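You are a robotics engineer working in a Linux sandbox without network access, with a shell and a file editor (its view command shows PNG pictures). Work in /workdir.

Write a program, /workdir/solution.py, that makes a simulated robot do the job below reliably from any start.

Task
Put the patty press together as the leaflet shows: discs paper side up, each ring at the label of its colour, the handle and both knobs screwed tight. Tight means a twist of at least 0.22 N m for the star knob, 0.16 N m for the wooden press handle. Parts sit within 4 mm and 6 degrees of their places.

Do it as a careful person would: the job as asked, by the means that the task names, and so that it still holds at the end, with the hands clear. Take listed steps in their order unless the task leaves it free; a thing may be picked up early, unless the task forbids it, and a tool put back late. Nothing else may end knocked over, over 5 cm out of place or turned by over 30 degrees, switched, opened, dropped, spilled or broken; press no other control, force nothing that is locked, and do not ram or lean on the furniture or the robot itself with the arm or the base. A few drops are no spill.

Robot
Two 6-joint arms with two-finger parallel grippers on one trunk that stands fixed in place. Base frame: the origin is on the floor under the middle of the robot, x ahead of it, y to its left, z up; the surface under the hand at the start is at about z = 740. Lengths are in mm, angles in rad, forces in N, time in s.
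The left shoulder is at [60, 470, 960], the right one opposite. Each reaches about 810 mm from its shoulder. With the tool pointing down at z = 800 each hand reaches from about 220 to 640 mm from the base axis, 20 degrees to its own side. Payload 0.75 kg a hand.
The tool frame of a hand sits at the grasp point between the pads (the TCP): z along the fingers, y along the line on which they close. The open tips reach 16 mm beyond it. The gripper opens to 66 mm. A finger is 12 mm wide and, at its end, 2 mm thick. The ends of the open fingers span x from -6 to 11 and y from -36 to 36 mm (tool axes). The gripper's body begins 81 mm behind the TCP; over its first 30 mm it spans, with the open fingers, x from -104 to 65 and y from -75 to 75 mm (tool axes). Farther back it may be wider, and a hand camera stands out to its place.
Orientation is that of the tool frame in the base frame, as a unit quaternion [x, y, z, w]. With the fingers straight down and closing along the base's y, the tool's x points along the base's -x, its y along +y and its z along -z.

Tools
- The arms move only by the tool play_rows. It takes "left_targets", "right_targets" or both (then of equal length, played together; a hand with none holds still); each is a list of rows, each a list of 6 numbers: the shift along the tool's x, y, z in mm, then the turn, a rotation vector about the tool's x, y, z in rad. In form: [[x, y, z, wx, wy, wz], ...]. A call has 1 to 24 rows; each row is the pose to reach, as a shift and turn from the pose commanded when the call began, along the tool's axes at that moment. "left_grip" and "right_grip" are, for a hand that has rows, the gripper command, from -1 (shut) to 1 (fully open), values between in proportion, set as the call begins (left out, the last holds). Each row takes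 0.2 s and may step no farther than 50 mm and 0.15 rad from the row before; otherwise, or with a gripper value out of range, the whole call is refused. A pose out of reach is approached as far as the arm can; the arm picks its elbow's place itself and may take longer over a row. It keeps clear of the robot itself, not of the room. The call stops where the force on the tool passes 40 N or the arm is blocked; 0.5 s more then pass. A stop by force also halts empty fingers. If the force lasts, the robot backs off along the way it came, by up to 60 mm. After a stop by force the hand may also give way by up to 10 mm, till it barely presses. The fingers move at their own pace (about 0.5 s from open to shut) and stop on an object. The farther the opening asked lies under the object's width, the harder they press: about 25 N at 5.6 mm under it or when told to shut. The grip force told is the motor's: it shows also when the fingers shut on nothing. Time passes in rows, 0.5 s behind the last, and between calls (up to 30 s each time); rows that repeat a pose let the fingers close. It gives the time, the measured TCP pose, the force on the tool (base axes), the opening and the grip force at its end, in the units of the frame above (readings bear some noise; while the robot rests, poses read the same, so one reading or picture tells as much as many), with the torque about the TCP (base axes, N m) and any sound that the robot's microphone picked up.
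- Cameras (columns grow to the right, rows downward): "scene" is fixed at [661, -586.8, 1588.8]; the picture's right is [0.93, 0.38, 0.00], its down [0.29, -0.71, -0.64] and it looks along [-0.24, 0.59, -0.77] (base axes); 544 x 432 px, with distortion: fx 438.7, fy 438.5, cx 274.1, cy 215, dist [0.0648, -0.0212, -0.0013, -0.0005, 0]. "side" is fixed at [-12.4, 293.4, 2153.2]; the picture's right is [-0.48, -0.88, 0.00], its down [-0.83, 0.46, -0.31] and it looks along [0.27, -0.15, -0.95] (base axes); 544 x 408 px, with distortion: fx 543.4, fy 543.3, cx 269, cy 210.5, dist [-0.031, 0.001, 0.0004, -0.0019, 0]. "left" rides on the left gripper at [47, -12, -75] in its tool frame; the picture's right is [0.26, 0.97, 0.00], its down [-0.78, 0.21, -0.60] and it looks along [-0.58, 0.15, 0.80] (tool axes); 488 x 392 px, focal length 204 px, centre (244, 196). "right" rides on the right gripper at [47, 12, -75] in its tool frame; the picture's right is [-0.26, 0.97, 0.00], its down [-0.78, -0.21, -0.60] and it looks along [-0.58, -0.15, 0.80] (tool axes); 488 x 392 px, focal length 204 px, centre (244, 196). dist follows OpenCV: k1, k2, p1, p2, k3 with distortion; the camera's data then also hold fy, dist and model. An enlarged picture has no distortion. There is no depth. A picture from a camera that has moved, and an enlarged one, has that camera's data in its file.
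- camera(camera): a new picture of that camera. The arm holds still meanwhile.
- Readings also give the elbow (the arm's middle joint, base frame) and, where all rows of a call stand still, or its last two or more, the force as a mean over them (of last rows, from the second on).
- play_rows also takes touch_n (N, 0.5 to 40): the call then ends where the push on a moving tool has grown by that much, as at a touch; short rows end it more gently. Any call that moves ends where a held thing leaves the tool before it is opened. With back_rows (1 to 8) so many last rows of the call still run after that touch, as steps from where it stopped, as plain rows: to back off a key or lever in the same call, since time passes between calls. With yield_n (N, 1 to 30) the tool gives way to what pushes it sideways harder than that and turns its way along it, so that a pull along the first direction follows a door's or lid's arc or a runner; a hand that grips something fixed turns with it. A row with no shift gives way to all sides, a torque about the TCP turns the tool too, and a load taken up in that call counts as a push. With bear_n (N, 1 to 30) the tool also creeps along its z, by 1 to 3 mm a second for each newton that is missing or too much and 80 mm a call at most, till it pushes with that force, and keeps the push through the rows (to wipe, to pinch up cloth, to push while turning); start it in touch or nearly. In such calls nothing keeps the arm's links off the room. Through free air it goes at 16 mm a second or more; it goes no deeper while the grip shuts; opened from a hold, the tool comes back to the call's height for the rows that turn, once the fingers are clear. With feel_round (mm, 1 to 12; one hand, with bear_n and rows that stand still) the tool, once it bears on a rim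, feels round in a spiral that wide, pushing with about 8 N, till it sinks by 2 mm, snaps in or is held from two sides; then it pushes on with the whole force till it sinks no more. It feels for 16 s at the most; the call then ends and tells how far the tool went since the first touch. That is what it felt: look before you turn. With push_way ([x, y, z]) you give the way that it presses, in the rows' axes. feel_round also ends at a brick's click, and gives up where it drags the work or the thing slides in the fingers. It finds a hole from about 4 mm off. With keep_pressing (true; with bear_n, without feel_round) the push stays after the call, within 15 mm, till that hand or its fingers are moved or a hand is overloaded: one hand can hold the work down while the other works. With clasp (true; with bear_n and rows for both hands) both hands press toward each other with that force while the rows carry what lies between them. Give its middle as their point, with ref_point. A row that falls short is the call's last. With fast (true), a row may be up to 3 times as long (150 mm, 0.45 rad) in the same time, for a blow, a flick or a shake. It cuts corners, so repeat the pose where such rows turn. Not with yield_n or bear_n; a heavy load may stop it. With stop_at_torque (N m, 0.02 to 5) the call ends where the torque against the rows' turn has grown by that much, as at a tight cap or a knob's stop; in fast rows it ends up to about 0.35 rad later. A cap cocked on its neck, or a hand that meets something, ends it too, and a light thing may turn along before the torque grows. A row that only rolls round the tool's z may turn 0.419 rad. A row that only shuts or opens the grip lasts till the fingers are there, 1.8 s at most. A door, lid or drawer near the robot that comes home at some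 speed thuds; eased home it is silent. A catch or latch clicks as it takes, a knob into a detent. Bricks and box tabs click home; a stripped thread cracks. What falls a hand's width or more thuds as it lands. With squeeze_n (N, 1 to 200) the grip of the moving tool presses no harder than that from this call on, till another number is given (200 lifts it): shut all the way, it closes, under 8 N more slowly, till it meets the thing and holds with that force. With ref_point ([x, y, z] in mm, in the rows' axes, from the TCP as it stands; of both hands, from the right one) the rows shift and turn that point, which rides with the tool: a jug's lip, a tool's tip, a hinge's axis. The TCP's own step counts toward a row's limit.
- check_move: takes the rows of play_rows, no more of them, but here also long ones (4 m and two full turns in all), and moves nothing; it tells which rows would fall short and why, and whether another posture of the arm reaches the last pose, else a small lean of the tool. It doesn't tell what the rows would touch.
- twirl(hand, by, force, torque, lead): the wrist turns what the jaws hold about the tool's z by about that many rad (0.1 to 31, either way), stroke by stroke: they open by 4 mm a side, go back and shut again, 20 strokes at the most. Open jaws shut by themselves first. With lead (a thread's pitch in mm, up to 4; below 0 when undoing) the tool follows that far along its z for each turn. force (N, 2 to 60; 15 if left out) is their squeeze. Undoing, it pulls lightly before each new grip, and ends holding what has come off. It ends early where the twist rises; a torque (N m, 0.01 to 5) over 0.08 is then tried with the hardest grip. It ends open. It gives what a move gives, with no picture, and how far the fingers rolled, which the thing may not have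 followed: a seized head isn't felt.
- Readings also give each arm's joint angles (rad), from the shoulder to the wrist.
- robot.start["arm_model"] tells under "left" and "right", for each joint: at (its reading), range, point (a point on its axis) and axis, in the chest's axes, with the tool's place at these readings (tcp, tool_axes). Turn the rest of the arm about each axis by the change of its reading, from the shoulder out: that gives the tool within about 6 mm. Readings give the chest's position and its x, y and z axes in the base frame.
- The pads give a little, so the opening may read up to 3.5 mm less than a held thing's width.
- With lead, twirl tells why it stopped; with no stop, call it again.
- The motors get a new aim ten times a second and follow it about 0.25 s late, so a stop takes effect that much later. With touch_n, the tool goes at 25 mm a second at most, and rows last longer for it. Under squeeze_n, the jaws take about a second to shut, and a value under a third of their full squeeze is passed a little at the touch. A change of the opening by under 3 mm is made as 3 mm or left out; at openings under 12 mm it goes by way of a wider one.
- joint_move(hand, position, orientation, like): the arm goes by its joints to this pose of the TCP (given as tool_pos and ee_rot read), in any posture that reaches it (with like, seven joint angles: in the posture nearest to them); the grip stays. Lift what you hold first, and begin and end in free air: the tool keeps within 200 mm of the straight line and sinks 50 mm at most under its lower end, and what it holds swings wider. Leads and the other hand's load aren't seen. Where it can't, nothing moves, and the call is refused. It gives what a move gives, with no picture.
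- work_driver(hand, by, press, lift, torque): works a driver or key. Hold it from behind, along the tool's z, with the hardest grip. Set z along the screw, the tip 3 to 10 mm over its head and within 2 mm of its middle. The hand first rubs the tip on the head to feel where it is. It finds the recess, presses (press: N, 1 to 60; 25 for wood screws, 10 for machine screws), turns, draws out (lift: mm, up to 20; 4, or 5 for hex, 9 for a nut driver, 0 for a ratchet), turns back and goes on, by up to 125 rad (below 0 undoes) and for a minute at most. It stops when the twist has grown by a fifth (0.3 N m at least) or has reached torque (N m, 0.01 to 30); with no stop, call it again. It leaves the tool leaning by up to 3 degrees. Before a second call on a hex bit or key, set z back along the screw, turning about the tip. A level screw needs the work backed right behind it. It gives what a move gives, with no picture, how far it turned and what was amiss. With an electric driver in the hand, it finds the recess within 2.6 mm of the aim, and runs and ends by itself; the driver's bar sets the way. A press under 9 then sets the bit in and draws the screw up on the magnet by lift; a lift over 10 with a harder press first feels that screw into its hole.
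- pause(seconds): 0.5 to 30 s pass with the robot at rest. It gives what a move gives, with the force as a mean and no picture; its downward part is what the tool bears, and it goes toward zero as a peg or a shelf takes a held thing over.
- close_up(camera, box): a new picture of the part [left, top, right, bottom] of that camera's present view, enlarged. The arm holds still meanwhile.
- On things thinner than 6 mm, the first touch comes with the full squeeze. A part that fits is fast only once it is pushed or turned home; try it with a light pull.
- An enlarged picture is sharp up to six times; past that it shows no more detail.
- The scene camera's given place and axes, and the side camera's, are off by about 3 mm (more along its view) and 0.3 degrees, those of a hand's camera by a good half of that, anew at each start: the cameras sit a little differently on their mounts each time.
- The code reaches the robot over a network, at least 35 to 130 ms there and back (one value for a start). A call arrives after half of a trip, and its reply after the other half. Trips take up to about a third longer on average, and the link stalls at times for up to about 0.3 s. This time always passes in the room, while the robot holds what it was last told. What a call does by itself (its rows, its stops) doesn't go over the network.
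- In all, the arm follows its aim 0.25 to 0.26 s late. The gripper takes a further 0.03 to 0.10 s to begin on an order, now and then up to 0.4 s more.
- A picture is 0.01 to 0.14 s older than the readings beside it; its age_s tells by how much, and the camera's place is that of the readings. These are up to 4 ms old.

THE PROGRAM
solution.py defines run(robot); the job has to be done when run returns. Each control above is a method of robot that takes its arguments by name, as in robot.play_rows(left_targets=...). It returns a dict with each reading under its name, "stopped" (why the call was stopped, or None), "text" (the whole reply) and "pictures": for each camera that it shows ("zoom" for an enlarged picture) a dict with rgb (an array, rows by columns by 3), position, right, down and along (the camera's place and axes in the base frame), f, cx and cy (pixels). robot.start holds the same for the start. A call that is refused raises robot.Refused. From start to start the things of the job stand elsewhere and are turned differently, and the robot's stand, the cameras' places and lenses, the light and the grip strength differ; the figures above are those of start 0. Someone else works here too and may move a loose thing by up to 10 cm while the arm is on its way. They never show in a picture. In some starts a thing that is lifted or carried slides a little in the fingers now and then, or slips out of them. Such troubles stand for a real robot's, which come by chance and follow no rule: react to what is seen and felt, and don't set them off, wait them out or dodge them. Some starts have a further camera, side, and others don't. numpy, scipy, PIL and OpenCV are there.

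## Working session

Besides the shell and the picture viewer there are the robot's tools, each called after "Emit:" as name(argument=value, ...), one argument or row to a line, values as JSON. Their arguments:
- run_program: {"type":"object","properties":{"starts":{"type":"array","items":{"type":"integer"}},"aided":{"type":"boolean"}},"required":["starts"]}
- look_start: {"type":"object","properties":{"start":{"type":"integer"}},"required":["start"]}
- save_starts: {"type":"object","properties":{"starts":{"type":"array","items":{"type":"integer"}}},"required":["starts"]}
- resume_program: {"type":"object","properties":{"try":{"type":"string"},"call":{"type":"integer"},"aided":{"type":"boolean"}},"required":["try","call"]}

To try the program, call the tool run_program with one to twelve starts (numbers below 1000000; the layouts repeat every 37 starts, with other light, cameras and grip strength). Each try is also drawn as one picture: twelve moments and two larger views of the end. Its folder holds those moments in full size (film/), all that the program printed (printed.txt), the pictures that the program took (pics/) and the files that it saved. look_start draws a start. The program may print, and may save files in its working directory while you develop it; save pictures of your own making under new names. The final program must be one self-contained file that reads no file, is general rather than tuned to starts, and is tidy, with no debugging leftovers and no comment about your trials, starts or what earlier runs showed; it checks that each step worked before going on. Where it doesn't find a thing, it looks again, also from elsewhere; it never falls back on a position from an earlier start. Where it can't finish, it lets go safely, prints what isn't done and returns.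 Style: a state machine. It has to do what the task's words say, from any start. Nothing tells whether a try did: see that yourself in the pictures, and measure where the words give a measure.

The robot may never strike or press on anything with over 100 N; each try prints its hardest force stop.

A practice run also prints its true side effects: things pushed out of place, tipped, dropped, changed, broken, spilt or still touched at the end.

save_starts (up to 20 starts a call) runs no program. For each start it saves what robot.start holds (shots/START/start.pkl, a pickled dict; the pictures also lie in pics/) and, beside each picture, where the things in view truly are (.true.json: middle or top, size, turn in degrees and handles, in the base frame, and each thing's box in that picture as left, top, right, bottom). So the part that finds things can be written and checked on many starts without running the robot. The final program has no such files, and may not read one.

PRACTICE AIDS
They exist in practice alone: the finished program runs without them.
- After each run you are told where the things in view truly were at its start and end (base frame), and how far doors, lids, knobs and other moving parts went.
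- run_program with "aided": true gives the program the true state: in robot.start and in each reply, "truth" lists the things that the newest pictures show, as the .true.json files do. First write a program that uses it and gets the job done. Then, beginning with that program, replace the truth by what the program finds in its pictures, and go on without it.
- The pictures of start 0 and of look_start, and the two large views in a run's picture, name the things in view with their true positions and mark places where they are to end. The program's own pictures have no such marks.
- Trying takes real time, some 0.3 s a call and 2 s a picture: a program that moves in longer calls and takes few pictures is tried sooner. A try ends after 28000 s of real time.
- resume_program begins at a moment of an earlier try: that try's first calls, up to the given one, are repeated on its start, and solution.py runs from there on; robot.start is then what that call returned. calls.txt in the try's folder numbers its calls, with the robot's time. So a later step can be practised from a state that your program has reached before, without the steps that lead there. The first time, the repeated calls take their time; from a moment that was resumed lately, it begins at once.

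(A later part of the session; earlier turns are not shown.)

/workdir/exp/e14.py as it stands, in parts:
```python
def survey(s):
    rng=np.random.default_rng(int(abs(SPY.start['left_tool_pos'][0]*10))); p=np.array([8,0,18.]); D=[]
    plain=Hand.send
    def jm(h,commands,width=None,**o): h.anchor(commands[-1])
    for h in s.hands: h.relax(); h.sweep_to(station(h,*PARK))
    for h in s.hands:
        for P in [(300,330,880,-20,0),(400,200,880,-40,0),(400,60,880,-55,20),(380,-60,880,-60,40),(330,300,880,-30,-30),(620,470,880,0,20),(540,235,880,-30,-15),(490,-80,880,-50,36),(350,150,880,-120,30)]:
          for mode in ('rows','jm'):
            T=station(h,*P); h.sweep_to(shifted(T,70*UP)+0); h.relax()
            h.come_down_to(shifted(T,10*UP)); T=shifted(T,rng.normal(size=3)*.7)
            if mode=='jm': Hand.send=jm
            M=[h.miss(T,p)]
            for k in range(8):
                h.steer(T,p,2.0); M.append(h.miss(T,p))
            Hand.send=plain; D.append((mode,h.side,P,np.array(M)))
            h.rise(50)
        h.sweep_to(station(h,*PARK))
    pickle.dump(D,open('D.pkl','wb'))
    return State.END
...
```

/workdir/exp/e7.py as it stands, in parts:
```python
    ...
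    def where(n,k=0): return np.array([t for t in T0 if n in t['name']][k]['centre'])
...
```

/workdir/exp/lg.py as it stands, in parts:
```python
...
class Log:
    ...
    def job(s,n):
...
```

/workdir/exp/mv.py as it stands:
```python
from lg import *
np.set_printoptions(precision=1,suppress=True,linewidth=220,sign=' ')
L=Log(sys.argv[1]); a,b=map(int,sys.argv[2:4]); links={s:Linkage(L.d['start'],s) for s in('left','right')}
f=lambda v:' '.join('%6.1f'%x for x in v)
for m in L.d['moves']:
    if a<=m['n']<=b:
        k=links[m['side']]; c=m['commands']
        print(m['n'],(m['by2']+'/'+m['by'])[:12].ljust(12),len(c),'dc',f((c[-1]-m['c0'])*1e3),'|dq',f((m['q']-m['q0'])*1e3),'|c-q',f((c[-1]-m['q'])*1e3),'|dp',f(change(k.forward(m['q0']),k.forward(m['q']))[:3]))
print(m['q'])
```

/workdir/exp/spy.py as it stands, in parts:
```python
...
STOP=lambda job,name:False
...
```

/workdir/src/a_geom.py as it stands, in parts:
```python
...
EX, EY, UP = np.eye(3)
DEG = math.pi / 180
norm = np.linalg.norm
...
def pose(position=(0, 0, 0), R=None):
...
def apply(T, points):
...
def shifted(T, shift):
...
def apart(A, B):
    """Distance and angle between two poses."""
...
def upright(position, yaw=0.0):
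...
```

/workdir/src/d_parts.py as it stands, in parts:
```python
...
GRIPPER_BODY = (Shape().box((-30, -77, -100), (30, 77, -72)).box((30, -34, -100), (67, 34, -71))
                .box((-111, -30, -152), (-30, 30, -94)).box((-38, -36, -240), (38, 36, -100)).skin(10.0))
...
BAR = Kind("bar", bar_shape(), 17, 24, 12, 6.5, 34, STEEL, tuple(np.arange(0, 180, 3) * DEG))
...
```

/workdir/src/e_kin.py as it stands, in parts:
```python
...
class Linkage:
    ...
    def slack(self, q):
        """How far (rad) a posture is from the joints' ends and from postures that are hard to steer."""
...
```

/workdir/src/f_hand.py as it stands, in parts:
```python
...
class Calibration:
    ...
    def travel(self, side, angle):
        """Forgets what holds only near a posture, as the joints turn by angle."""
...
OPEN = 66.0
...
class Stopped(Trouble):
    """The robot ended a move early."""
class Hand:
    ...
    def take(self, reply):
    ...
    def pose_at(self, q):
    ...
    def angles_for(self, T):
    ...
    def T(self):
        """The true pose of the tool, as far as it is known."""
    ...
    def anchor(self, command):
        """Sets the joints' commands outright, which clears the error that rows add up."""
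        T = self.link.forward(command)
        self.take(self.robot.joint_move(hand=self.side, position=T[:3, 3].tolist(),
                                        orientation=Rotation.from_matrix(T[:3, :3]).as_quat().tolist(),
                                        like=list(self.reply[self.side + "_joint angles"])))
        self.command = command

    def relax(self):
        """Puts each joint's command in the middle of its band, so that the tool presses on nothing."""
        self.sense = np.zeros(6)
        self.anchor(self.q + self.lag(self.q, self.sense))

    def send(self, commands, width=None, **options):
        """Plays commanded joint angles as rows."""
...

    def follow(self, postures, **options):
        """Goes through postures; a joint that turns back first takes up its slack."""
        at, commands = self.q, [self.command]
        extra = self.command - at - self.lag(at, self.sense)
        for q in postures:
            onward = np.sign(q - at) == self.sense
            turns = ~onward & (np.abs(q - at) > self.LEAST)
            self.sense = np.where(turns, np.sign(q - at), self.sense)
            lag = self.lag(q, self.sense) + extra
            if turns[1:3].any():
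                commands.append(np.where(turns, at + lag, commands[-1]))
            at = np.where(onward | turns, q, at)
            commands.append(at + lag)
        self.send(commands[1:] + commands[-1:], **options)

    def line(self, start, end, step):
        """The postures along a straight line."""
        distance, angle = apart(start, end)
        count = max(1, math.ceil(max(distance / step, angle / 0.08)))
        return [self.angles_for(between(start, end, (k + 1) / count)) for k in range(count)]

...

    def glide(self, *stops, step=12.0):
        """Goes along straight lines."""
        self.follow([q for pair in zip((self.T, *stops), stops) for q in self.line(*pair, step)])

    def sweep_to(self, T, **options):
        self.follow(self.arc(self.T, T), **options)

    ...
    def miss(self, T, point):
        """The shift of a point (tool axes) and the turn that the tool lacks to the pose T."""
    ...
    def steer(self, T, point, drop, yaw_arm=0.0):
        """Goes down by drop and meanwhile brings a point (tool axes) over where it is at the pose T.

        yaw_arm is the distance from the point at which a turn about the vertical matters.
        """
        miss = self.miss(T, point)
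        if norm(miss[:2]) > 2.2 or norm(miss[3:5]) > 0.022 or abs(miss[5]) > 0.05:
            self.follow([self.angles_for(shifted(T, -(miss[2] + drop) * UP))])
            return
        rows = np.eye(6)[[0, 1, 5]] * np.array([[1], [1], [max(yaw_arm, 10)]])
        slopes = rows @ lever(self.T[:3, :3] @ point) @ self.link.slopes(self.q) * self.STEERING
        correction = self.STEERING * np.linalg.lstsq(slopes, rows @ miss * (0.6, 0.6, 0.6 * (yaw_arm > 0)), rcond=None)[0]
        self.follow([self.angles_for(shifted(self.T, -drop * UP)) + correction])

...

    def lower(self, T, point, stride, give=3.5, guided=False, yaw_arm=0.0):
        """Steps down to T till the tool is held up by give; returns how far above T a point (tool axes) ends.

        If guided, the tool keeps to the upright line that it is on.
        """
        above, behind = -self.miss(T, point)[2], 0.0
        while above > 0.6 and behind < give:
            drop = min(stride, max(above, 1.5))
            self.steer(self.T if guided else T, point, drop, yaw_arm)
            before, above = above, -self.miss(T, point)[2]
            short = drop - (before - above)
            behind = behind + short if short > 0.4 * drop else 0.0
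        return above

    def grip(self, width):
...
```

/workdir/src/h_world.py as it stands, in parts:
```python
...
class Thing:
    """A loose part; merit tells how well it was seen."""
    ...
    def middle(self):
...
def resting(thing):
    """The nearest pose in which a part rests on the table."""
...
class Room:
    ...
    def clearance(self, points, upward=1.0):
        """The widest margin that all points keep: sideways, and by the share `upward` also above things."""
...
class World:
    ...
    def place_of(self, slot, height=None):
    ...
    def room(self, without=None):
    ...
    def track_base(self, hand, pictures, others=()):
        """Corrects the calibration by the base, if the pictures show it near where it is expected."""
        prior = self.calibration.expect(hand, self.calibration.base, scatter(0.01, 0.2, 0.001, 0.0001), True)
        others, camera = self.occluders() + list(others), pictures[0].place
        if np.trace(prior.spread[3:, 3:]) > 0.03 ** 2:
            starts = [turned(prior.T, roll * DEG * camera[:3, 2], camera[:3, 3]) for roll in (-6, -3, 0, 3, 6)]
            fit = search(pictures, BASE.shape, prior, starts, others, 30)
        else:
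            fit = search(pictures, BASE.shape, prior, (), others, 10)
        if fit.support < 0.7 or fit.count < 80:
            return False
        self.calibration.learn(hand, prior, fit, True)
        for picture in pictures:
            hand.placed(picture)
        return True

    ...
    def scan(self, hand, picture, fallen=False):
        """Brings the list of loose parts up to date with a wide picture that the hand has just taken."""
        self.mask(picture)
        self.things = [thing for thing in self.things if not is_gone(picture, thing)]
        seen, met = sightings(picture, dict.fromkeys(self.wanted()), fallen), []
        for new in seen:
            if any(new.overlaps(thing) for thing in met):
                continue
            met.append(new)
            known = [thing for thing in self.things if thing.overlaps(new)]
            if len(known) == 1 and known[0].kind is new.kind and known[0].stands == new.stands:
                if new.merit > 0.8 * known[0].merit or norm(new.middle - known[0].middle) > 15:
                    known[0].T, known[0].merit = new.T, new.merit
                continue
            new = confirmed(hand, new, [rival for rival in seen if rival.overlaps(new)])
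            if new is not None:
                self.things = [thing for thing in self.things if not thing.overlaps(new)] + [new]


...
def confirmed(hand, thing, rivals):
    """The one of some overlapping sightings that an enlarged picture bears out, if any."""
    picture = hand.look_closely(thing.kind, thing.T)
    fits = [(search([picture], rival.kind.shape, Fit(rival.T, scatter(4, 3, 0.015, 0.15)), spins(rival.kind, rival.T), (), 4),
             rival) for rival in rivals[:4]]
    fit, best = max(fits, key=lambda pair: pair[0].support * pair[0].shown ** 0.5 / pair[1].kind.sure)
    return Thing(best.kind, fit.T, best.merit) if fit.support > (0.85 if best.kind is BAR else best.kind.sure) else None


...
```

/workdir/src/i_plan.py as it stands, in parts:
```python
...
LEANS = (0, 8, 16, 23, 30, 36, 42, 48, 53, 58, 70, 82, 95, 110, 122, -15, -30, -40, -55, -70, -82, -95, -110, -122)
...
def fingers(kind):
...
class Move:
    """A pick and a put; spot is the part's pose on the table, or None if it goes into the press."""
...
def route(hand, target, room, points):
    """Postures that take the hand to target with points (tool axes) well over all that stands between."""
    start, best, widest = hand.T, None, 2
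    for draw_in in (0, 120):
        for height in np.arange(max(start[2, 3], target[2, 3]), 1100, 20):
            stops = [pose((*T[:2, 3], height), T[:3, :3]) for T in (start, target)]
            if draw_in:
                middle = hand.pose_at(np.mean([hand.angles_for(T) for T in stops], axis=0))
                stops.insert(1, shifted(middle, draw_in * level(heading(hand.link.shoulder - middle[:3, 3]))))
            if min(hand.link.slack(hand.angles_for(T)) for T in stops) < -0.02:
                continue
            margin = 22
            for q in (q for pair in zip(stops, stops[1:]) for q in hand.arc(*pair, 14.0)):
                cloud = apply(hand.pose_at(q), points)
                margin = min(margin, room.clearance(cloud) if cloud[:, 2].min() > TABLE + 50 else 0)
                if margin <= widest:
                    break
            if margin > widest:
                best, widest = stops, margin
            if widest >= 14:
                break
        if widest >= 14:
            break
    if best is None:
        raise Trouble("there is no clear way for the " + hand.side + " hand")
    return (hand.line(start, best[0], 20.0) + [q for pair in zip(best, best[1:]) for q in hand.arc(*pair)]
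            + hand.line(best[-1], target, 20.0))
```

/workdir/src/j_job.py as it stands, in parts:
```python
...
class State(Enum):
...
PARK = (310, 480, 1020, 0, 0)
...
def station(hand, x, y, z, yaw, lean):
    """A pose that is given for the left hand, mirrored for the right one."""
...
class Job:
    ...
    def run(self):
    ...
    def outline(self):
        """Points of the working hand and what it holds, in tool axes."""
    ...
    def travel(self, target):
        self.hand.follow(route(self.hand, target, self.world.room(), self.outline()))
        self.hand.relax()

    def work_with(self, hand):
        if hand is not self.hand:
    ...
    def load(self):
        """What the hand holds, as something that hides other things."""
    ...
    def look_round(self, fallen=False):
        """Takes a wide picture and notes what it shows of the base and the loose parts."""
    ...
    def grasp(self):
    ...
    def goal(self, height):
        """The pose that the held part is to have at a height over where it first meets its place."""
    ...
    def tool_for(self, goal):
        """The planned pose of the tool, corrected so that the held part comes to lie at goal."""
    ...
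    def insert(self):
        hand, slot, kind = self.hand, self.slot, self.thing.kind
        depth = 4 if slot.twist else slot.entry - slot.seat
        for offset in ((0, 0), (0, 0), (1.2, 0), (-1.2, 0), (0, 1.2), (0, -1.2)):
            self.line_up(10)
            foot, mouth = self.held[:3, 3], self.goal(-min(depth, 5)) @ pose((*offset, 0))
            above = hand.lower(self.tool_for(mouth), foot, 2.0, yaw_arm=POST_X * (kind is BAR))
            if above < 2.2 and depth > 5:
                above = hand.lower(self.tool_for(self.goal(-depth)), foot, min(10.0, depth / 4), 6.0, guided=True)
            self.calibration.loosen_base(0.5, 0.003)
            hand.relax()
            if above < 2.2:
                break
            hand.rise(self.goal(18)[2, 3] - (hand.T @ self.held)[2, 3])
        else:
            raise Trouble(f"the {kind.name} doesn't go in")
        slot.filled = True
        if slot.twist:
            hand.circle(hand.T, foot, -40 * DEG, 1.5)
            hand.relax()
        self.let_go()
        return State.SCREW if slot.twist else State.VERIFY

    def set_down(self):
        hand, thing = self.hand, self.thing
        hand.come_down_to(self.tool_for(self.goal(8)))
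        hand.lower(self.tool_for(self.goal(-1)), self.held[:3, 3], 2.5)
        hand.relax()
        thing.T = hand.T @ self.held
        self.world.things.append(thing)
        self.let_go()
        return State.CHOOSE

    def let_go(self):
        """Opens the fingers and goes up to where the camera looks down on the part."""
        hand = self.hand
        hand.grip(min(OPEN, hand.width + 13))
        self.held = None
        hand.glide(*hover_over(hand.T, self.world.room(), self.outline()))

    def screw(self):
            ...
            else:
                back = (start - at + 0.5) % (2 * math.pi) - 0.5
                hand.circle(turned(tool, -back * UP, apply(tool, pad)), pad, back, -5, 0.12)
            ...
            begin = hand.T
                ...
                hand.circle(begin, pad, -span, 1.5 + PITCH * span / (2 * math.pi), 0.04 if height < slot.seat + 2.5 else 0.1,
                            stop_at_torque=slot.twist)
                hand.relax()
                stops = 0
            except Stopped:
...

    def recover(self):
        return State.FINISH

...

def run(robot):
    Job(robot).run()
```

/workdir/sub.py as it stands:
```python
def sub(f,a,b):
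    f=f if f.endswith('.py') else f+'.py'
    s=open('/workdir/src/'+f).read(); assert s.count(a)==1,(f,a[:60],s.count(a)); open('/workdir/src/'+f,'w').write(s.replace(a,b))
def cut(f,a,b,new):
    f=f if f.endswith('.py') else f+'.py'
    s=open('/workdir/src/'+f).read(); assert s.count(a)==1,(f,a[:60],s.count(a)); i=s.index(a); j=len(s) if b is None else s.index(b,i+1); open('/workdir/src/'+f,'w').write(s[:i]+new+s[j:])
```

Emit:
run_program(
  starts=[0,7],
  aided=true,
)

```text
start 0: the program ran to its end; ended at 560 s after 450 calls; force stops 0; side effects: none; picture: runs/023_start0/film.png
truly, at the start (base frame, mm): patty press base middle [478.0, -7.0, 797.0], turned -85.0 degrees; lifter disc middle [325.0, 203.0, 744.0], turned -91.0 degrees; red mould ring middle [529.0, 443.0, 753.0], turned 151.0 degrees; press follower middle [515.0, 260.0, 758.0], turned 180.0 degrees; lifter disc middle [315.0, 286.0, 744.0], turned 29.0 degrees; yellow mould ring middle [403.0, 228.0, 753.0], turned 83.0 degrees; press follower middle [648.0, 298.0, 758.0], turned -125.0 degrees; lifter disc middle [338.0, 406.0, 744.0], turned 63.0 degrees; green mould ring middle [529.0, 334.0, 753.0], turned -94.0 degrees; press follower middle [628.0, 393.0, 758.0], turned 13.0 degrees; press bar middle [329.0, 2.0, 752.0], turned -89.0 degrees; stop sleeve middle [382.0, -221.0, 763.0], turned -53.0 degrees; press spring middle [507.0, -224.0, 755.0], turned 157.0 degrees; stop sleeve middle [383.0, -112.0, 763.0], turned 24.0 degrees; press spring middle [274.0, -159.0, 755.0], turned 51.0 degrees; star knob middle [317.0, -226.0, 752.0], turned -45.0 degrees
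truly, at the end (base frame, mm): patty press base middle [478.0, -7.0, 797.0], turned -85.0 degrees; lifter disc middle [325.0, 203.0, 744.0], turned -91.0 degrees; red mould ring middle [529.0, 443.0, 753.0], turned 151.0 degrees; press follower middle [515.0, 260.0, 758.0], turned 180.0 degrees; lifter disc middle [315.0, 286.0, 744.0], turned 29.0 degrees; yellow mould ring middle [403.0, 228.0, 753.0], turned 83.0 degrees; press follower middle [648.0, 298.0, 758.0], turned -125.0 degrees; lifter disc middle [338.0, 406.0, 744.0], turned 63.0 degrees; green mould ring middle [529.0, 334.0, 753.0], turned -94.0 degrees; press follower middle [628.0, 393.0, 758.0], turned 13.0 degrees; press bar middle [329.0, 2.0, 752.0], turned -89.0 degrees; stop sleeve middle [382.0, -221.0, 763.0], turned -53.0 degrees; press spring middle [507.0, -224.0, 755.0], turned 157.0 degrees; stop sleeve middle [383.0, -112.0, 763.0], turned 24.0 degrees; press spring middle [274.0, -159.0, 755.0], turned 51.0 degrees; star knob middle [317.0, -226.0, 752.0], turned -45.0 degrees
survey (start): stopped in row 17 (left hand): the arm was blocked; the commanded pose is now the measured one
Not done: disc at the red label
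calls 450 cpu 3 done 0

start 7: the program ran to its end; ended at 244 s after 209 calls; force stops 0; side effects: none; picture: runs/023_start7/film.png
truly, at the start (base frame, mm): patty press base middle [445.0, -11.0, 797.0], turned -90.0 degrees; lifter disc middle [373.0, 199.0, 744.0], turned 79.0 degrees; red mould ring middle [531.0, 353.0, 753.0], turned -113.0 degrees; press follower middle [538.0, 237.0, 758.0], turned -81.0 degrees; lifter disc middle [322.0, 296.0, 744.0], turned -169.0 degrees; yellow mould ring middle [451.0, 221.0, 753.0], turned -100.0 degrees; press follower middle [679.0, 302.0, 758.0], turned 154.0 degrees; lifter disc middle [365.0, 381.0, 744.0], turned 117.0 degrees; green mould ring middle [445.0, 322.0, 753.0], turned -87.0 degrees; press follower middle [708.0, 397.0, 758.0], turned 140.0 degrees; press bar middle [300.0, 32.0, 752.0], turned -94.0 degrees; stop sleeve middle [559.0, 57.0, 763.0], turned -105.0 degrees; press spring middle [421.0, -332.0, 755.0], turned -106.0 degrees; stop sleeve middle [291.0, -319.0, 763.0], turned -177.0 degrees; press spring middle [542.0, -393.0, 755.0], turned 163.0 degrees; star knob middle [365.0, -265.0, 752.0], turned -77.0 degrees
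truly, at the end (base frame, mm): patty press base middle [445.0, -11.0, 797.0], turned -90.0 degrees; lifter disc middle [373.0, 199.0, 744.0], turned 79.0 degrees; red mould ring middle [531.0, 353.0, 753.0], turned -113.0 degrees; press follower middle [538.0, 237.0, 758.0], turned -81.0 degrees; lifter disc middle [322.0, 296.0, 744.0], turned -169.0 degrees; yellow mould ring middle [451.0, 221.0, 753.0], turned -100.0 degrees; press follower middle [679.0, 302.0, 758.0], turned 154.0 degrees; lifter disc middle [365.0, 381.0, 744.0], turned 117.0 degrees; green mould ring middle [445.0, 322.0, 753.0], turned -87.0 degrees; press follower middle [708.0, 397.0, 758.0], turned 140.0 degrees; press bar middle [300.0, 32.0, 752.0], turned -94.0 degrees; stop sleeve middle [559.0, 57.0, 763.0], turned -105.0 degrees; press spring middle [421.0, -332.0, 755.0], turned -106.0 degrees; stop sleeve middle [291.0, -319.0, 763.0], turned -177.0 degrees; press spring middle [542.0, -393.0, 755.0], turned 163.0 degrees; star knob middle [365.0, -265.0, 752.0], turned -77.0 degrees
survey (start): it found no way there; nothing moved
Not done: disc at the red label
calls 209 cpu 2 done 0
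```

```bash
cd /workdir && cat > tmp/ed.py <<'E'
from sub import *
cut('f_hand','''        self.take(self.robot.joint_move(''','    def relax(self)','''        try:
            self.take(self.robot.joint_move(hand=self.side, position=T[:3, 3].tolist(),
                                            orientation=Rotation.from_matrix(T[:3, :3]).as_quat().tolist(),
                                            like=list(self.reply[self.side + "_joint angles"])))
            self.command = command
        except self.robot.Refused:
            self.send([command] * 2)

''')
E
./py tmp/ed.py; sed -i 's/T=station(h,\*P); h.sweep_to/T=shifted(station(h,*P),35*UP); h.sweep_to/' exp/e14.py; sed -i 's/def jm(h,commands,width=None,\*\*o): h.anchor(commands\[-1\])/def jm(h,commands,width=None,**o):\n        Hand.send=plain; h.anchor(commands[-1]); Hand.send=jm/' exp/e14.py; ./mk spy exp/e14.py; tail -3 runs/023_start0/notes.txt;  tail -3 runs/023_start7/notes.txt; tail -2 runs/023_start7/calls.txt | cut -c1-400
```

```text
   STOP 449 stopped in row 17 (left hand): the arm was blocked; the commanded pose is now the measured one
[450] recover  t=560 cpu=3
[450] finish  t=560 cpu=3
      come_down_to 2 calls [ -5.1  -3.8 -31.3   1.7  -0.7   0.3]
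[209] recover  t=244 cpu=2
[209] finish  t=244 cpu=2
207 242.5 s joint_move
208 243.9 s joint_move
```

Emit:
run_program(
  starts=[0,7],
  aided=true,
)

```text
start 0: the program ran to its end; ended at 265 s after 213 calls; force stops 0; side effects: none; picture: runs/024_start0/film.png
truly, at the start (base frame, mm): patty press base middle [478.0, -7.0, 797.0], turned -85.0 degrees; lifter disc middle [325.0, 203.0, 744.0], turned -91.0 degrees; red mould ring middle [529.0, 443.0, 753.0], turned 151.0 degrees; press follower middle [515.0, 260.0, 758.0], turned 180.0 degrees; lifter disc middle [315.0, 286.0, 744.0], turned 29.0 degrees; yellow mould ring middle [403.0, 228.0, 753.0], turned 83.0 degrees; press follower middle [648.0, 298.0, 758.0], turned -125.0 degrees; lifter disc middle [338.0, 406.0, 744.0], turned 63.0 degrees; green mould ring middle [529.0, 334.0, 753.0], turned -94.0 degrees; press follower middle [628.0, 393.0, 758.0], turned 13.0 degrees; press bar middle [329.0, 2.0, 752.0], turned -89.0 degrees; stop sleeve middle [382.0, -221.0, 763.0], turned -53.0 degrees; press spring middle [507.0, -224.0, 755.0], turned 157.0 degrees; stop sleeve middle [383.0, -112.0, 763.0], turned 24.0 degrees; press spring middle [274.0, -159.0, 755.0], turned 51.0 degrees; star knob middle [317.0, -226.0, 752.0], turned -45.0 degrees
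truly, at the end (base frame, mm): patty press base middle [478.0, -7.0, 797.0], turned -85.0 degrees; lifter disc middle [325.0, 203.0, 744.0], turned -91.0 degrees; red mould ring middle [529.0, 443.0, 753.0], turned 151.0 degrees; press follower middle [515.0, 260.0, 758.0], turned 180.0 degrees; lifter disc middle [315.0, 286.0, 744.0], turned 29.0 degrees; yellow mould ring middle [403.0, 228.0, 753.0], turned 83.0 degrees; press follower middle [648.0, 298.0, 758.0], turned -125.0 degrees; lifter disc middle [338.0, 406.0, 744.0], turned 63.0 degrees; green mould ring middle [529.0, 334.0, 753.0], turned -94.0 degrees; press follower middle [628.0, 393.0, 758.0], turned 13.0 degrees; press bar middle [329.0, 2.0, 752.0], turned -89.0 degrees; stop sleeve middle [382.0, -221.0, 763.0], turned -53.0 degrees; press spring middle [507.0, -224.0, 755.0], turned 157.0 degrees; stop sleeve middle [383.0, -112.0, 763.0], turned 24.0 degrees; press spring middle [274.0, -159.0, 755.0], turned 51.0 degrees; star knob middle [317.0, -226.0, 752.0], turned -45.0 degrees
survey (start): stopped in row 2 (right hand): the arm was blocked; the commanded pose is now the measured one
Not done: disc at the red label
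calls 213 cpu 2 done 0

start 7: the program ran to its end; ended at 248 s after 213 calls; force stops 0; side effects: none; picture: runs/024_start7/film.png
truly, at the start (base frame, mm): patty press base middle [445.0, -11.0, 797.0], turned -90.0 degrees; lifter disc middle [373.0, 199.0, 744.0], turned 79.0 degrees; red mould ring middle [531.0, 353.0, 753.0], turned -113.0 degrees; press follower middle [538.0, 237.0, 758.0], turned -81.0 degrees; lifter disc middle [322.0, 296.0, 744.0], turned -169.0 degrees; yellow mould ring middle [451.0, 221.0, 753.0], turned -100.0 degrees; press follower middle [679.0, 302.0, 758.0], turned 154.0 degrees; lifter disc middle [365.0, 381.0, 744.0], turned 117.0 degrees; green mould ring middle [445.0, 322.0, 753.0], turned -87.0 degrees; press follower middle [708.0, 397.0, 758.0], turned 140.0 degrees; press bar middle [300.0, 32.0, 752.0], turned -94.0 degrees; stop sleeve middle [559.0, 57.0, 763.0], turned -105.0 degrees; press spring middle [421.0, -332.0, 755.0], turned -106.0 degrees; stop sleeve middle [291.0, -319.0, 763.0], turned -177.0 degrees; press spring middle [542.0, -393.0, 755.0], turned 163.0 degrees; star knob middle [365.0, -265.0, 752.0], turned -77.0 degrees
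truly, at the end (base frame, mm): patty press base middle [445.0, -11.0, 797.0], turned -90.0 degrees; lifter disc middle [373.0, 199.0, 744.0], turned 79.0 degrees; red mould ring middle [531.0, 353.0, 753.0], turned -113.0 degrees; press follower middle [538.0, 237.0, 758.0], turned -81.0 degrees; lifter disc middle [322.0, 296.0, 744.0], turned -169.0 degrees; yellow mould ring middle [451.0, 221.0, 753.0], turned -100.0 degrees; press follower middle [679.0, 302.0, 758.0], turned 154.0 degrees; lifter disc middle [365.0, 381.0, 744.0], turned 117.0 degrees; green mould ring middle [445.0, 322.0, 753.0], turned -87.0 degrees; press follower middle [708.0, 397.0, 758.0], turned 140.0 degrees; press bar middle [300.0, 32.0, 752.0], turned -94.0 degrees; stop sleeve middle [559.0, 57.0, 763.0], turned -105.0 degrees; press spring middle [421.0, -332.0, 755.0], turned -106.0 degrees; stop sleeve middle [291.0, -319.0, 763.0], turned -177.0 degrees; press spring middle [542.0, -393.0, 755.0], turned 163.0 degrees; star knob middle [365.0, -265.0, 752.0], turned -77.0 degrees
survey (start): stopped in row 7 (right hand): the arm was blocked; the commanded pose is now the measured one
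Not done: disc at the red label
calls 213 cpu 2 done 0
```

```bash
cd /workdir; tail -8 runs/024_start0/notes.txt; tail -5 runs/024_start7/notes.txt; ./py exp/mv.py 024_start0 195 213; ls runs/024_start0 runs/024_start0/film
```

```text
      come_down_to 2 calls [-0.4 -0.  -0.3 -0.   0.1  0. ]
      come_down_to 2 calls [ 0.7 -1.3  6.2 -0.2 -0.3 -0.3]
      come_down_to 2 calls [-1.3 -1.   5.1 -0.3  0.3 -0.1]
      come_down_to 2 calls [ -1.9  -4.5 -18.6   0.1  -0.2  -0.1]
      come_down_to 2 calls [ -0.9  -2.2 -18.4   1.2  -1.    0. ]
   STOP 212 stopped in row 2 (right hand): the arm was blocked; the commanded pose is now the measured one
[213] recover  t=265 cpu=2
[213] finish  t=265 cpu=2
      come_down_to 2 calls [ -4.1  -4.4 -30.9  -0.6   0.6   0.1]
      come_down_to 2 calls [ -4.4  -3.8 -28.4  -0.5   0.5   0.1]
   STOP 212 stopped in row 7 (right hand): the arm was blocked; the commanded pose is now the measured one
[213] recover  t=248 cpu=2
[213] finish  t=248 cpu=2
195 steer/follow 2 dc   -1.1 -223.6  454.0   -4.2 -228.2    6.0 |dq    0.3    1.7    0.3    0.1    1.9    0.1 |c-q   -8.4 -1411.5 2788.9  -29.5 -1440.8   40.7 |dp   -0.4   -0.2   -1.5
196 steer/follow 2 dc   -1.3 -226.9  462.1   -4.3 -236.8    6.2 |dq   -0.4   -1.9    2.8   -0.1    4.6   -0.1 |c-q   -9.3 -1636.5 3248.2  -33.7 -1682.2   46.9 |dp   -0.3   -0.9   -0.3
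197 steer/follow 2 dc   -0.9 -225.4  461.1   -4.2 -242.9    6.3 |dq   -0.2   -0.4   -0.2    0.2   -0.0   -0.0 |c-q  -10.0 -1861.5 3709.5  -38.1 -1925.1   53.2 |dp    0.1   -0.0    0.3
198 glide/follow 6 dc   -0.0 -155.3  156.3   -0.5    6.9    1.6 |dq    0.0   -0.2   -3.3   -0.1    4.3    0.1 |c-q  -10.0 -2016.6 3869.1  -38.6 -1922.5   54.7 |dp   -0.3   -0.4    1.0
199 sweep_to/fol 4 dc   -0.8 -105.5  148.8   -1.6  -29.0   -5.5 |dq   -0.2   -1.6   14.2    0.1    0.1   -1.9 |c-q  -10.6 -2120.5 4003.8  -40.3 -1951.6   51.1 |dp   -0.5   -0.8   -4.5
201 glide/follow 5 dc   -2.7 -234.8  536.9   -8.7 -322.6   13.3 |dq   -0.1    2.2   12.9   -0.1   -3.6   -0.1 |c-q   -3.0 -247.9  512.4   -9.0 -319.6   13.4 |dp   -0.1   -0.3   -6.2
211 glide/follow 6 dc    0.0 -157.8  163.1   -0.4    2.7    1.6 |dq    0.1  -33.5   94.5    0.1  -45.6   -0.1 |c-q   -9.1 -1557.6 3104.8  -40.3 -1995.9   49.7 |dp    0.6    1.0   -8.9
[ 0.9  1.1  0.1 -0.   1.3  0. ]
runs/024_start0:
calls.txt
film
film.png
log.pkl
notes.txt
pics
printed.txt
solution.py

runs/024_start0/film:
00_0s.png
01_18s.png
02_36s.png
03_60s.png
04_77s.png
05_94s.png
06_112s.png
07_134s.png
08_158s.png
09_196s.png
10_233s.png
11_265s.png
```

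```bash
cd /workdir && sed -i 's/(490,-80,880,-50,36),//' exp/e14.py && ./mk spy exp/e14.py
```

```text
(no output)
```

Emit:
run_program(
  starts=[7],
  aided=true,
)

```text
start 7: the program ran to its end; ended at 501 s after 426 calls; force stops 0; side effects: none; picture: runs/025_start7/film.png
truly, at the start (base frame, mm): patty press base middle [445.0, -11.0, 797.0], turned -90.0 degrees; lifter disc middle [373.0, 199.0, 744.0], turned 79.0 degrees; red mould ring middle [531.0, 353.0, 753.0], turned -113.0 degrees; press follower middle [538.0, 237.0, 758.0], turned -81.0 degrees; lifter disc middle [322.0, 296.0, 744.0], turned -169.0 degrees; yellow mould ring middle [451.0, 221.0, 753.0], turned -100.0 degrees; press follower middle [679.0, 302.0, 758.0], turned 154.0 degrees; lifter disc middle [365.0, 381.0, 744.0], turned 117.0 degrees; green mould ring middle [445.0, 322.0, 753.0], turned -87.0 degrees; press follower middle [708.0, 397.0, 758.0], turned 140.0 degrees; press bar middle [300.0, 32.0, 752.0], turned -94.0 degrees; stop sleeve middle [559.0, 57.0, 763.0], turned -105.0 degrees; press spring middle [421.0, -332.0, 755.0], turned -106.0 degrees; stop sleeve middle [291.0, -319.0, 763.0], turned -177.0 degrees; press spring middle [542.0, -393.0, 755.0], turned 163.0 degrees; star knob middle [365.0, -265.0, 752.0], turned -77.0 degrees
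truly, at the end (base frame, mm): patty press base middle [445.0, -11.0, 797.0], turned -90.0 degrees; lifter disc middle [373.0, 199.0, 744.0], turned 79.0 degrees; red mould ring middle [531.0, 353.0, 753.0], turned -113.0 degrees; press follower middle [538.0, 237.0, 758.0], turned -81.0 degrees; lifter disc middle [322.0, 296.0, 744.0], turned -169.0 degrees; yellow mould ring middle [451.0, 221.0, 753.0], turned -100.0 degrees; press follower middle [679.0, 302.0, 758.0], turned 154.0 degrees; lifter disc middle [365.0, 381.0, 744.0], turned 117.0 degrees; green mould ring middle [445.0, 322.0, 753.0], turned -87.0 degrees; press follower middle [708.0, 397.0, 758.0], turned 140.0 degrees; press bar middle [300.0, 32.0, 752.0], turned -94.0 degrees; stop sleeve middle [559.0, 57.0, 763.0], turned -105.0 degrees; press spring middle [421.0, -332.0, 755.0], turned -106.0 degrees; stop sleeve middle [291.0, -319.0, 763.0], turned -177.0 degrees; press spring middle [542.0, -393.0, 755.0], turned 163.0 degrees; star knob middle [365.0, -265.0, 752.0], turned -77.0 degrees
calls 426 cpu 3 done 0
```

```bash
cd /workdir && cat > exp/t38.py <<'E'
import pickle,sys,numpy as np
np.set_printoptions(precision=1,suppress=True,linewidth=200)
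D=pickle.load(open('runs/%s/D.pkl'%sys.argv[1],'rb'))
for mode in ('rows','jm'):
    M=np.array([d[3] for d in D if d[0]==mode]); lat=np.linalg.norm(M[:,:,:2],axis=2); dz=np.diff(M[:,:,2],axis=1)
    print(mode,'lat rms by step',np.sqrt((lat**2).mean(0)).round(2).tolist(),'max',lat[:,3:].max().round(1),'dz mean/sd',dz.mean().round(2),dz.std().round(2),'min',dz.min().round(1))
    for l,z,d in zip(lat,dz,[d for d in D if d[0]==mode]): print('  ',d[1][0],l,z)
E
./py exp/t38.py 025_start7
```

```text
rows lat rms by step [1.34, 1.2, 1.14, 0.98, 1.02, 0.68, 0.57, 0.73, 0.73] max 2.7 dz mean/sd 1.91 1.98 min -6.5
   r [0.7 0.8 0.5 0.1 0.4 0.4 0.3 1.1 1. ] [1.9 1.6 1.9 2.4 1.7 3.  1.8 2.6]
   r [1.9 1.5 1.  0.7 0.4 0.4 0.4 0.3 0.5] [1.8 1.1 4.1 1.9 1.7 0.5 1.9 2.3]
   r [0.9 0.7 0.9 0.9 0.3 0.2 0.1 0.5 0.2] [2.1 0.8 2.4 2.  2.5 2.2 1.8 2.1]
   r [0.6 0.9 1.9 1.7 2.1 1.9 1.3 0.7 1.8] [3.2 0.2 1.5 2.1 4.4 0.9 1.  2.1]
   r [0.7 0.9 0.6 0.4 0.5 0.7 0.5 0.6 0.4] [1.2 1.3 1.7 2.4 1.1 2.5 2.9 2.2]
   r [1.  0.7 0.6 0.3 0.3 0.5 0.1 0.6 0.9] [1.4 0.2 2.  2.4 1.6 2.1 3.3 1.4]
   r [0.8 2.4 1.3 2.4 2.7 0.4 0.3 0.9 0.3] [ 3.7  0.5 -6.5 18.8 -4.2  0.5  2.7  0.3]
   r [1.7 0.6 0.7 0.4 0.3 0.7 0.5 0.2 0.5] [3.  1.3 2.4 1.1 1.4 0.8 2.8 3. ]
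   l [0.4 0.5 1.6 1.1 1.  0.4 0.9 1.1 0.7] [0.9 2.6 1.7 1.7 1.9 2.  2.8 1.8]
   l [1.2 1.9 0.5 0.6 0.4 0.2 0.3 0.6 0.4] [1.6 2.3 2.4 1.5 1.4 2.  2.4 1.8]
   l [2.4 0.1 0.2 0.5 0.5 0.6 0.5 1.  0.6] [3.4 1.4 1.3 1.4 2.3 1.6 1.2 3. ]
   l [1.5 0.9 0.8 0.4 0.4 0.3 0.3 0.4 0.6] [1.6 0.7 1.9 2.1 1.1 2.9 1.8 2.3]
   l [1.4 1.  1.7 1.2 0.8 0.5 0.4 0.3 0.3] [2.4 3.5 0.5 1.2 2.3 1.9 1.2 2.2]
   l [1.1 1.  1.  0.8 0.6 0.2 0.2 0.6 0.6] [2.1 1.4 1.8 3.2 1.7 1.9 3.  0. ]
   l [1.3 2.2 2.  0.9 1.1 0.7 1.1 1.1 0.8] [ 3.7  4.3  0.1  2.3  3.6 -0.   2.3 -1.8]
   l [2.1 0.5 0.7 0.6 0.4 0.9 0.4 0.5 0.4] [0.8 1.9 1.9 1.8 1.6 1.6 2.6 2.3]
jm lat rms by step [1.87, 1.07, 0.9, 0.56, 0.61, 0.4, 0.52, 0.48, 0.51] max 1.4 dz mean/sd 1.93 0.89 min -0.5
   r [2.4 0.4 1.5 0.2 0.4 0.2 0.2 0.5 0.3] [1.5 0.8 2.8 1.4 1.9 1.8 2.1 2.3]
   r [1.  0.8 0.7 0.5 1.4 0.6 0.6 0.5 0.6] [1.3 1.8 1.9 3.9 1.1 2.2 1.5 1.6]
   r [2.2 1.  1.  0.7 0.3 0.4 0.7 0.7 0.8] [1.9 1.2 2.1 2.5 1.1 2.3 1.9 2.8]
   r [0.4 0.6 0.9 0.3 0.5 0.3 0.3 0.3 0.7] [0.1 2.9 2.5 1.8 1.2 3.4 0.5 1.8]
   r [0.4 0.3 0.2 0.2 0.4 0.3 0.3 0.3 0.4] [1.9 1.7 2.2 2.1 1.9 1.2 2.6 1.8]
   r [2.5 1.1 0.6 0.3 0.3 0.  0.3 0.1 0.2] [1.1 3.  1.5 0.4 2.3 1.8 2.8 1.4]
   r [0.9 1.  1.1 0.9 1.  0.5 0.3 0.4 0.4] [ 5.9  1.2 -0.5  0.2  5.6  1.4 -0.2  2.5]
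   r [1.  0.6 0.3 0.7 0.3 0.5 0.6 0.4 0.4] [1.1 1.7 2.7 1.5 1.7 3.4 1.2 2.4]
   l [1.3 1.  0.6 0.4 0.1 0.3 0.4 0.4 0.3] [0.9 2.4 1.6 1.9 1.6 2.9 1.8 1.8]
   l [1.3 1.1 0.8 0.8 0.4 0.6 0.6 0.6 0.6] [1.5 1.5 2.4 2.  1.9 2.1 1.6 2.4]
   l [1.3 0.3 1.2 0.8 0.6 0.7 1.1 0.8 1. ] [1.  1.8 2.1 2.3 2.1 2.1 1.8 2.1]
   l [1.7 1.1 0.2 0.4 0.1 0.1 0.3 0.2 0.4] [1.3 0.7 1.6 2.  2.  2.7 0.7 2.4]
   l [1.9 1.7 0.6 0.3 0.7 0.2 0.4 0.7 0.4] [2.6 2.5 2.3 1.3 1.9 2.2 2.1 2.1]
   l [2.  1.8 1.4 0.7 0.2 0.3 0.7 0.4 0.6] [2.  1.  1.9 1.9 2.4 1.8 2.1 2.2]
   l [4.  1.5 0.5 0.5 0.8 0.3 0.4 0.5 0.2] [3.3 3.1 4.6 0.7 2.7 2.2 2.3 0.3]
   l [2.1 1.4 1.2 0.4 0.4 0.4 0.2 0.2 0.3] [2.2 1.5 1.9 1.9 2.  1.7 2.5 1.9]
```

```bash
cd /workdir && cat > tmp/ed.py <<'E'
from sub import *
cut('f_hand','    def follow(self','    def line(self','''    def commands_for(self, postures):
        """The commands that lead through postures; a joint that turns back first takes up its slack."""
        at, commands = self.q, [self.command]
        extra = np.clip(self.command - at - self.lag(at, self.sense), -0.05, 0.05)
        for q in postures:
            onward = np.sign(q - at) == self.sense
            turns = ~onward & (np.abs(q - at) > self.LEAST)
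            self.sense = np.where(turns, np.sign(q - at), self.sense)
            lag = self.lag(q, self.sense) + extra
            if turns[1:3].any():
                commands.append(np.where(turns, at + lag, commands[-1]))
            at = np.where(onward | turns, q, at)
            commands.append(at + lag)
        return commands[1:]

    def follow(self, postures, **options):
        """Goes through postures in one flowing move."""
        commands = self.commands_for(postures)
        self.send(commands + commands[-1:], **options)
        self.relax()

    def step_through(self, postures):
        """Goes through postures that lie close together one by one, which is more exact."""
        for command in self.commands_for(postures):
            self.anchor(command)
            if self.reply["stopped"] or apart(self.pose_at(command - self.lag(command, self.sense)), self.T)[0] > 18:
                self.relax()
                raise Stopped("the hand is held up")

''')
cut('f_hand','    def glide(self','    def sweep_to','''    def glide(self, *stops):
        """Goes along straight lines."""
        self.step_through([q for pair in zip((self.T, *stops), stops) for q in self.line(*pair)])

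''')
sub('f_hand','def line(self, start, end, step):','def line(self, start, end, step=20.0):')
sub('f_hand','''            self.follow([self.angles_for(shifted(T, -(miss[2] + drop) * UP))])''','''            self.step_through([self.angles_for(shifted(T, -(miss[2] + drop) * UP))])''')
sub('f_hand','''        self.follow([self.angles_for(shifted(self.T, -drop * UP)) + correction])''','''        self.step_through([self.angles_for(shifted(self.T, -drop * UP)) + correction])''')
sub('f_hand','''        self.anchor(self.q + self.lag(self.q, self.sense))

    def lower''','''
    def lower''')
sub('f_hand','(0.6, 0.6, 0.6 * (yaw_arm > 0))','(0.7, 0.7, 0.7 * (yaw_arm > 0))')
sub('i_plan','best[0], 20.0)','best[0])'); sub('i_plan','target, 20.0)','target)')
sub('j_job','''self.outline()))
        self.hand.relax()
''','''self.outline()))
''')
sub('j_job','''PARK))
                hand.relax()
''','''PARK))
''')
sub('j_job','''-40 * DEG, 1.5)
            hand.relax()
''','''-40 * DEG, 1.5)
''')
sub('j_job','''slot.twist)
                hand.relax()
''','''slot.twist)
''')
E
./py tmp/ed.py; ./mk; cat > exp/t39.py <<'E'
from lg import *
import sys
L=Log('022_start0'); job=L.job(544); w=job.world
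print([(t.kind.name,*t.middle[:2].astype(int).tolist()) for t in w.things])
bar=[t for t in w.things if t.kind is BAR][0]; room=w.room(bar)
print(bar.T.round(2))
slot=job.slot; place=w.place_of(slot)
for name,T,lift in(('pick',bar.T,45),('put',place,84)):
  for h in job.hands:
    for lean in LEANS[:10]+(-15,-30):
      for spin in (0,math.pi):
        tool=T@upright((0,0,0),spin)@grasp(BAR,lean); q=h.angles_for(tool)
        sl=min(h.link.slack(h.angles_for(X)) for X in (tool,shifted(tool,lift*UP)))
        if sl>0: print(name,h.side,lean,int(spin),'slack %.2f'%sl,room.clearance(apply(tool,GRIPPER_BODY)),room.clearance(apply(tool,fingers(BAR)),0),q.round(1))
E
./py exp/t39.py
```

```text
[('spring', 503, -227), ('handle', 434, -264), ('bar', 328, 1), ('spring', 272, -163), ('knob', 315, -230), ('knob', 332, -379)]
[[ -0.02  -1.     0.   328.32]
 [  1.    -0.02  -0.01   1.92]
 [  0.01   0.     1.   737.99]
 [  0.     0.     0.     1.  ]]
pick right 0 0 slack 0.35 22 0 [ 1.   0.9  1.1  0.   1.1 -0.6]
pick right 0 3 slack 0.37 22 0 [1.  0.9 1.1 0.  1.1 2.6]
pick right 8 0 slack 0.44 22 0 [ 1.   0.8  1.3  0.1  0.9 -0.6]
pick right 8 3 slack 0.26 22 0 [ 1.1  1.   0.9 -0.   1.3  2.6]
pick right 16 0 slack 0.49 22 0 [ 1.   0.8  1.4  0.3  0.7 -0.8]
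pick right 16 3 slack 0.12 22 0 [ 1.1  1.2  0.6 -0.1  1.6  2.7]
pick right 23 0 slack 0.35 22 0 [ 1.   0.8  1.5  0.5  0.6 -1. ]
pick right 30 0 slack 0.25 22 0 [ 0.9  0.7  1.6  0.8  0.5 -1.3]
pick right 36 0 slack 0.22 22 0 [ 0.9  0.7  1.7  1.1  0.4 -1.7]
pick right 42 0 slack 0.24 22 0 [ 0.9  0.7  1.7  1.5  0.4 -2. ]
pick right 48 0 slack 0.12 8 0 [ 0.9  0.8  1.8  1.8  0.5 -2.3]
pick right -15 0 slack 0.11 22 0 [ 1.1  1.2  0.6 -0.1  1.6 -0.5]
pick right -15 3 slack 0.50 22 0 [1.  0.8 1.4 0.3 0.7 2.4]
pick right -30 3 slack 0.24 14 0 [0.9 0.7 1.6 0.8 0.4 1.8]
pick left 0 0 slack 0.37 22 0 [-1.   0.9  1.2  0.   1.1 -2.6]
pick left 0 3 slack 0.35 22 0 [-1.   0.9  1.1  0.   1.1  0.5]
pick left 8 0 slack 0.27 22 0 [-1.1  1.   0.9  0.1  1.3 -2.6]
pick left 8 3 slack 0.44 22 0 [-1.   0.8  1.3 -0.1  0.9  0.6]
pick left 16 0 slack 0.12 22 0 [-1.1  1.2  0.7  0.1  1.6 -2.7]
pick left 16 3 slack 0.52 22 0 [-1.   0.8  1.4 -0.2  0.7  0.8]
pick left 23 3 slack 0.37 22 0 [-1.   0.7  1.5 -0.4  0.6  1. ]
pick left 30 3 slack 0.26 22 0 [-0.9  0.7  1.6 -0.7  0.5  1.3]
pick left 36 3 slack 0.21 22 0 [-0.9  0.7  1.7 -1.1  0.4  1.6]
pick left 42 3 slack 0.24 22 0 [-0.9  0.7  1.8 -1.5  0.4  2. ]
pick left 48 3 slack 0.14 14 0 [-0.9  0.7  1.8 -1.8  0.5  2.4]
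pick left -15 0 slack 0.52 22 0 [-1.   0.8  1.4 -0.2  0.7 -2.4]
pick left -15 3 slack 0.11 22 0 [-1.1  1.2  0.6  0.1  1.6  0.5]
pick left -30 0 slack 0.24 22 0 [-0.9  0.7  1.7 -0.7  0.4 -1.8]
put right 23 3 slack 0.13 22 22 [ 0.7  1.   0.8  0.4  1.1 -1.1]
put right 30 3 slack 0.22 14 22 [ 0.7  0.9  0.9  0.5  1.  -1.2]
put right 36 3 slack 0.28 8 22 [ 0.7  0.9  1.   0.7  0.9 -1.4]
put right 42 3 slack 0.33 8 22 [ 0.6  0.9  1.1  0.9  0.9 -1.5]
put right 48 3 slack 0.37 4 22 [ 0.6  0.9  1.2  1.   0.8 -1.7]
put right 53 3 slack 0.40 4 22 [ 0.6  0.9  1.2  1.2  0.9 -1.8]
put right 58 3 slack 0.42 0 22 [ 0.6  0.9  1.2  1.3  0.9 -1.9]
put right -30 0 slack 0.24 0 22 [0.7 0.9 1.  0.5 1.  1.9]
put left 23 0 slack 0.11 22 22 [-0.8  1.   0.8 -0.3  1.1  0.9]
put left 30 0 slack 0.23 14 22 [-0.7  0.9  1.  -0.4  0.9  1. ]
put left 36 0 slack 0.30 8 22 [-0.7  0.9  1.1 -0.6  0.8  1.2]
put left 42 0 slack 0.36 8 22 [-0.7  0.9  1.2 -0.8  0.7  1.4]
put left 48 0 slack 0.41 4 22 [-0.7  0.9  1.2 -1.   0.7  1.6]
put left 53 0 slack 0.44 4 22 [-0.6  0.9  1.3 -1.2  0.7  1.8]
put left 58 0 slack 0.47 0 22 [-0.6  0.9  1.3 -1.4  0.7  2. ]
put left -30 3 slack 0.25 0 22 [-0.7  0.9  1.  -0.4  0.9 -2.1]
```

```bash
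cd /workdir && cat > exp/t40.py <<'E'
from lg import *
L=Log('022_start8'); job=L.job(184); w=job.world
h=job.hand; print(h.side,h.T.round(2),h.q.round(2),h.link.slack(h.q),h.width); room=w.room(); pts=job.outline()
print(room.clearance(apply(h.T,pts)), w.leaflet.T[:3,3])
target=station(h,*PARK); start=h.T
for draw_in in (0,120):
  for height in np.arange(max(start[2, 3], target[2, 3]), 1100, 20):
    stops = [pose((*T[:2, 3], height), T[:3, :3]) for T in (start, target)]
    print(height,[round(h.link.slack(h.angles_for(T)),2) for T in stops],h.angles_for(stops[0]).round(2))
E
./py exp/t40.py
```

```text
left [[ -0.96   0.26   0.13 366.76]
 [  0.26   0.97  -0.04  -9.42]
 [ -0.13  -0.    -0.99 825.38]
 [  0.     0.     0.     1.  ]] [-1.04  0.84  1.04  0.12  1.13 -0.81] 0.3210179372492433 65.9
22 [594.15 -22.84 744.66]
1020.0 [np.float64(-0.1), np.float64(0.83)] [-1.04  0.94  0.19  0.12  1.88 -0.73]
1040.0 [np.float64(-0.1), np.float64(0.8)] [-1.04  0.91  0.19  0.12  1.91 -0.73]
1060.0 [np.float64(-0.1), np.float64(0.77)] [-1.04  0.88  0.19  0.12  1.94 -0.72]
1080.0 [np.float64(-0.1), np.float64(0.74)] [-1.04  0.85  0.19  0.12  1.96 -0.72]
1020.0 [np.float64(-0.1), np.float64(0.83)] [-1.04  0.94  0.19  0.12  1.88 -0.73]
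1040.0 [np.float64(-0.1), np.float64(0.8)] [-1.04  0.91  0.19  0.12  1.91 -0.73]
1060.0 [np.float64(-0.1), np.float64(0.77)] [-1.04  0.88  0.19  0.12  1.94 -0.72]
1080.0 [np.float64(-0.1), np.float64(0.74)] [-1.04  0.85  0.19  0.12  1.96 -0.72]
```

```bash
cd /workdir && cat > tmp/ed.py <<'E'
from sub import *
sub('i_plan','''        for height in np.arange(max(start[2, 3], target[2, 3]), 1100, 20):
            stops = [pose((*T[:2, 3], height), T[:3, :3]) for T in (start, target)]''','''        for height in np.arange(min(start[2, 3], target[2, 3]), 1100, 20):
            stops = [shifted(T, max(0, height - T[2, 3]) * UP) for T in (start, target)]''')
sub('h_world','''        if fit.support < 0.7 or fit.count < 80:''','''        if fit.support < (0.7 if fit.count > 80 else 0.88) or fit.count < 40:''')
sub('h_world','''known[0].T, known[0].merit = new.T, new.merit''','''known[0].T, known[0].merit = resting(new), new.merit''')
sub('h_world','''    return Thing(best.kind, fit.T, best.merit) if fit.support > (0.85 if best.kind is BAR else best.kind.sure) else None''','''    if fit.support < (0.85 if best.kind is BAR else best.kind.sure):
        return None
    return Thing(best.kind, resting(Thing(best.kind, fit.T)), best.merit)''')
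sub('j_job','''        thing.T = hand.T @ self.held
''','''        thing.T = resting(Thing(thing.kind, hand.T @ self.held))
''')
sub('j_job','''        hand.grip(min(OPEN, hand.width + 13))
''','''        hand.grip(np.clip(hand.width + 13, 30, OPEN))
''')
cut('j_job','    def recover(self):','def run(robot)','''    def holds(self):
        return self.held is not None and abs(self.hand.width - self.thing.kind.width) < 7

    def recover(self):
        """Takes a held part back to where it was picked up; else gets clear and looks anew."""
        self.hand.relax()
        if self.holds():
            self.move = Move(self.move.pick, self.move.pick, resting(self.thing))
            self.travel(self.tool_for(self.goal(70)))
            return State.SET_DOWN
        self.let_go()
        self.world.things = [thing for thing in self.world.things if thing is not self.thing]
        self.look_round(fallen=True)
        return State.CHOOSE

    def finish(self):
        undone = [slot.name for slot in self.world.slots if not slot.done]
        print("Not done: " + ", ".join(undone[:1]) if undone else "The press is put together.")
        if undone:
            return State.END
        self.travel(station(self.hand, *PARK))
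        return State.END


''')
E
./py tmp/ed.py; ./mk spy; cat > brief <<'E'
#!/bin/bash
# brief RUN... : troubles and last lines
cd /workdir; for r in "$@"; do for d in runs/${r}*; do echo "== $d"; grep -n -B${B:-3} "TROUBLE\|Traceback\|STOP\|SOUND" $d/notes.txt | cut -c1-170 | tail -${N:-24}; tail -1 $d/notes.txt; done; done
E
chmod +x brief
```

```text
(no output)
```

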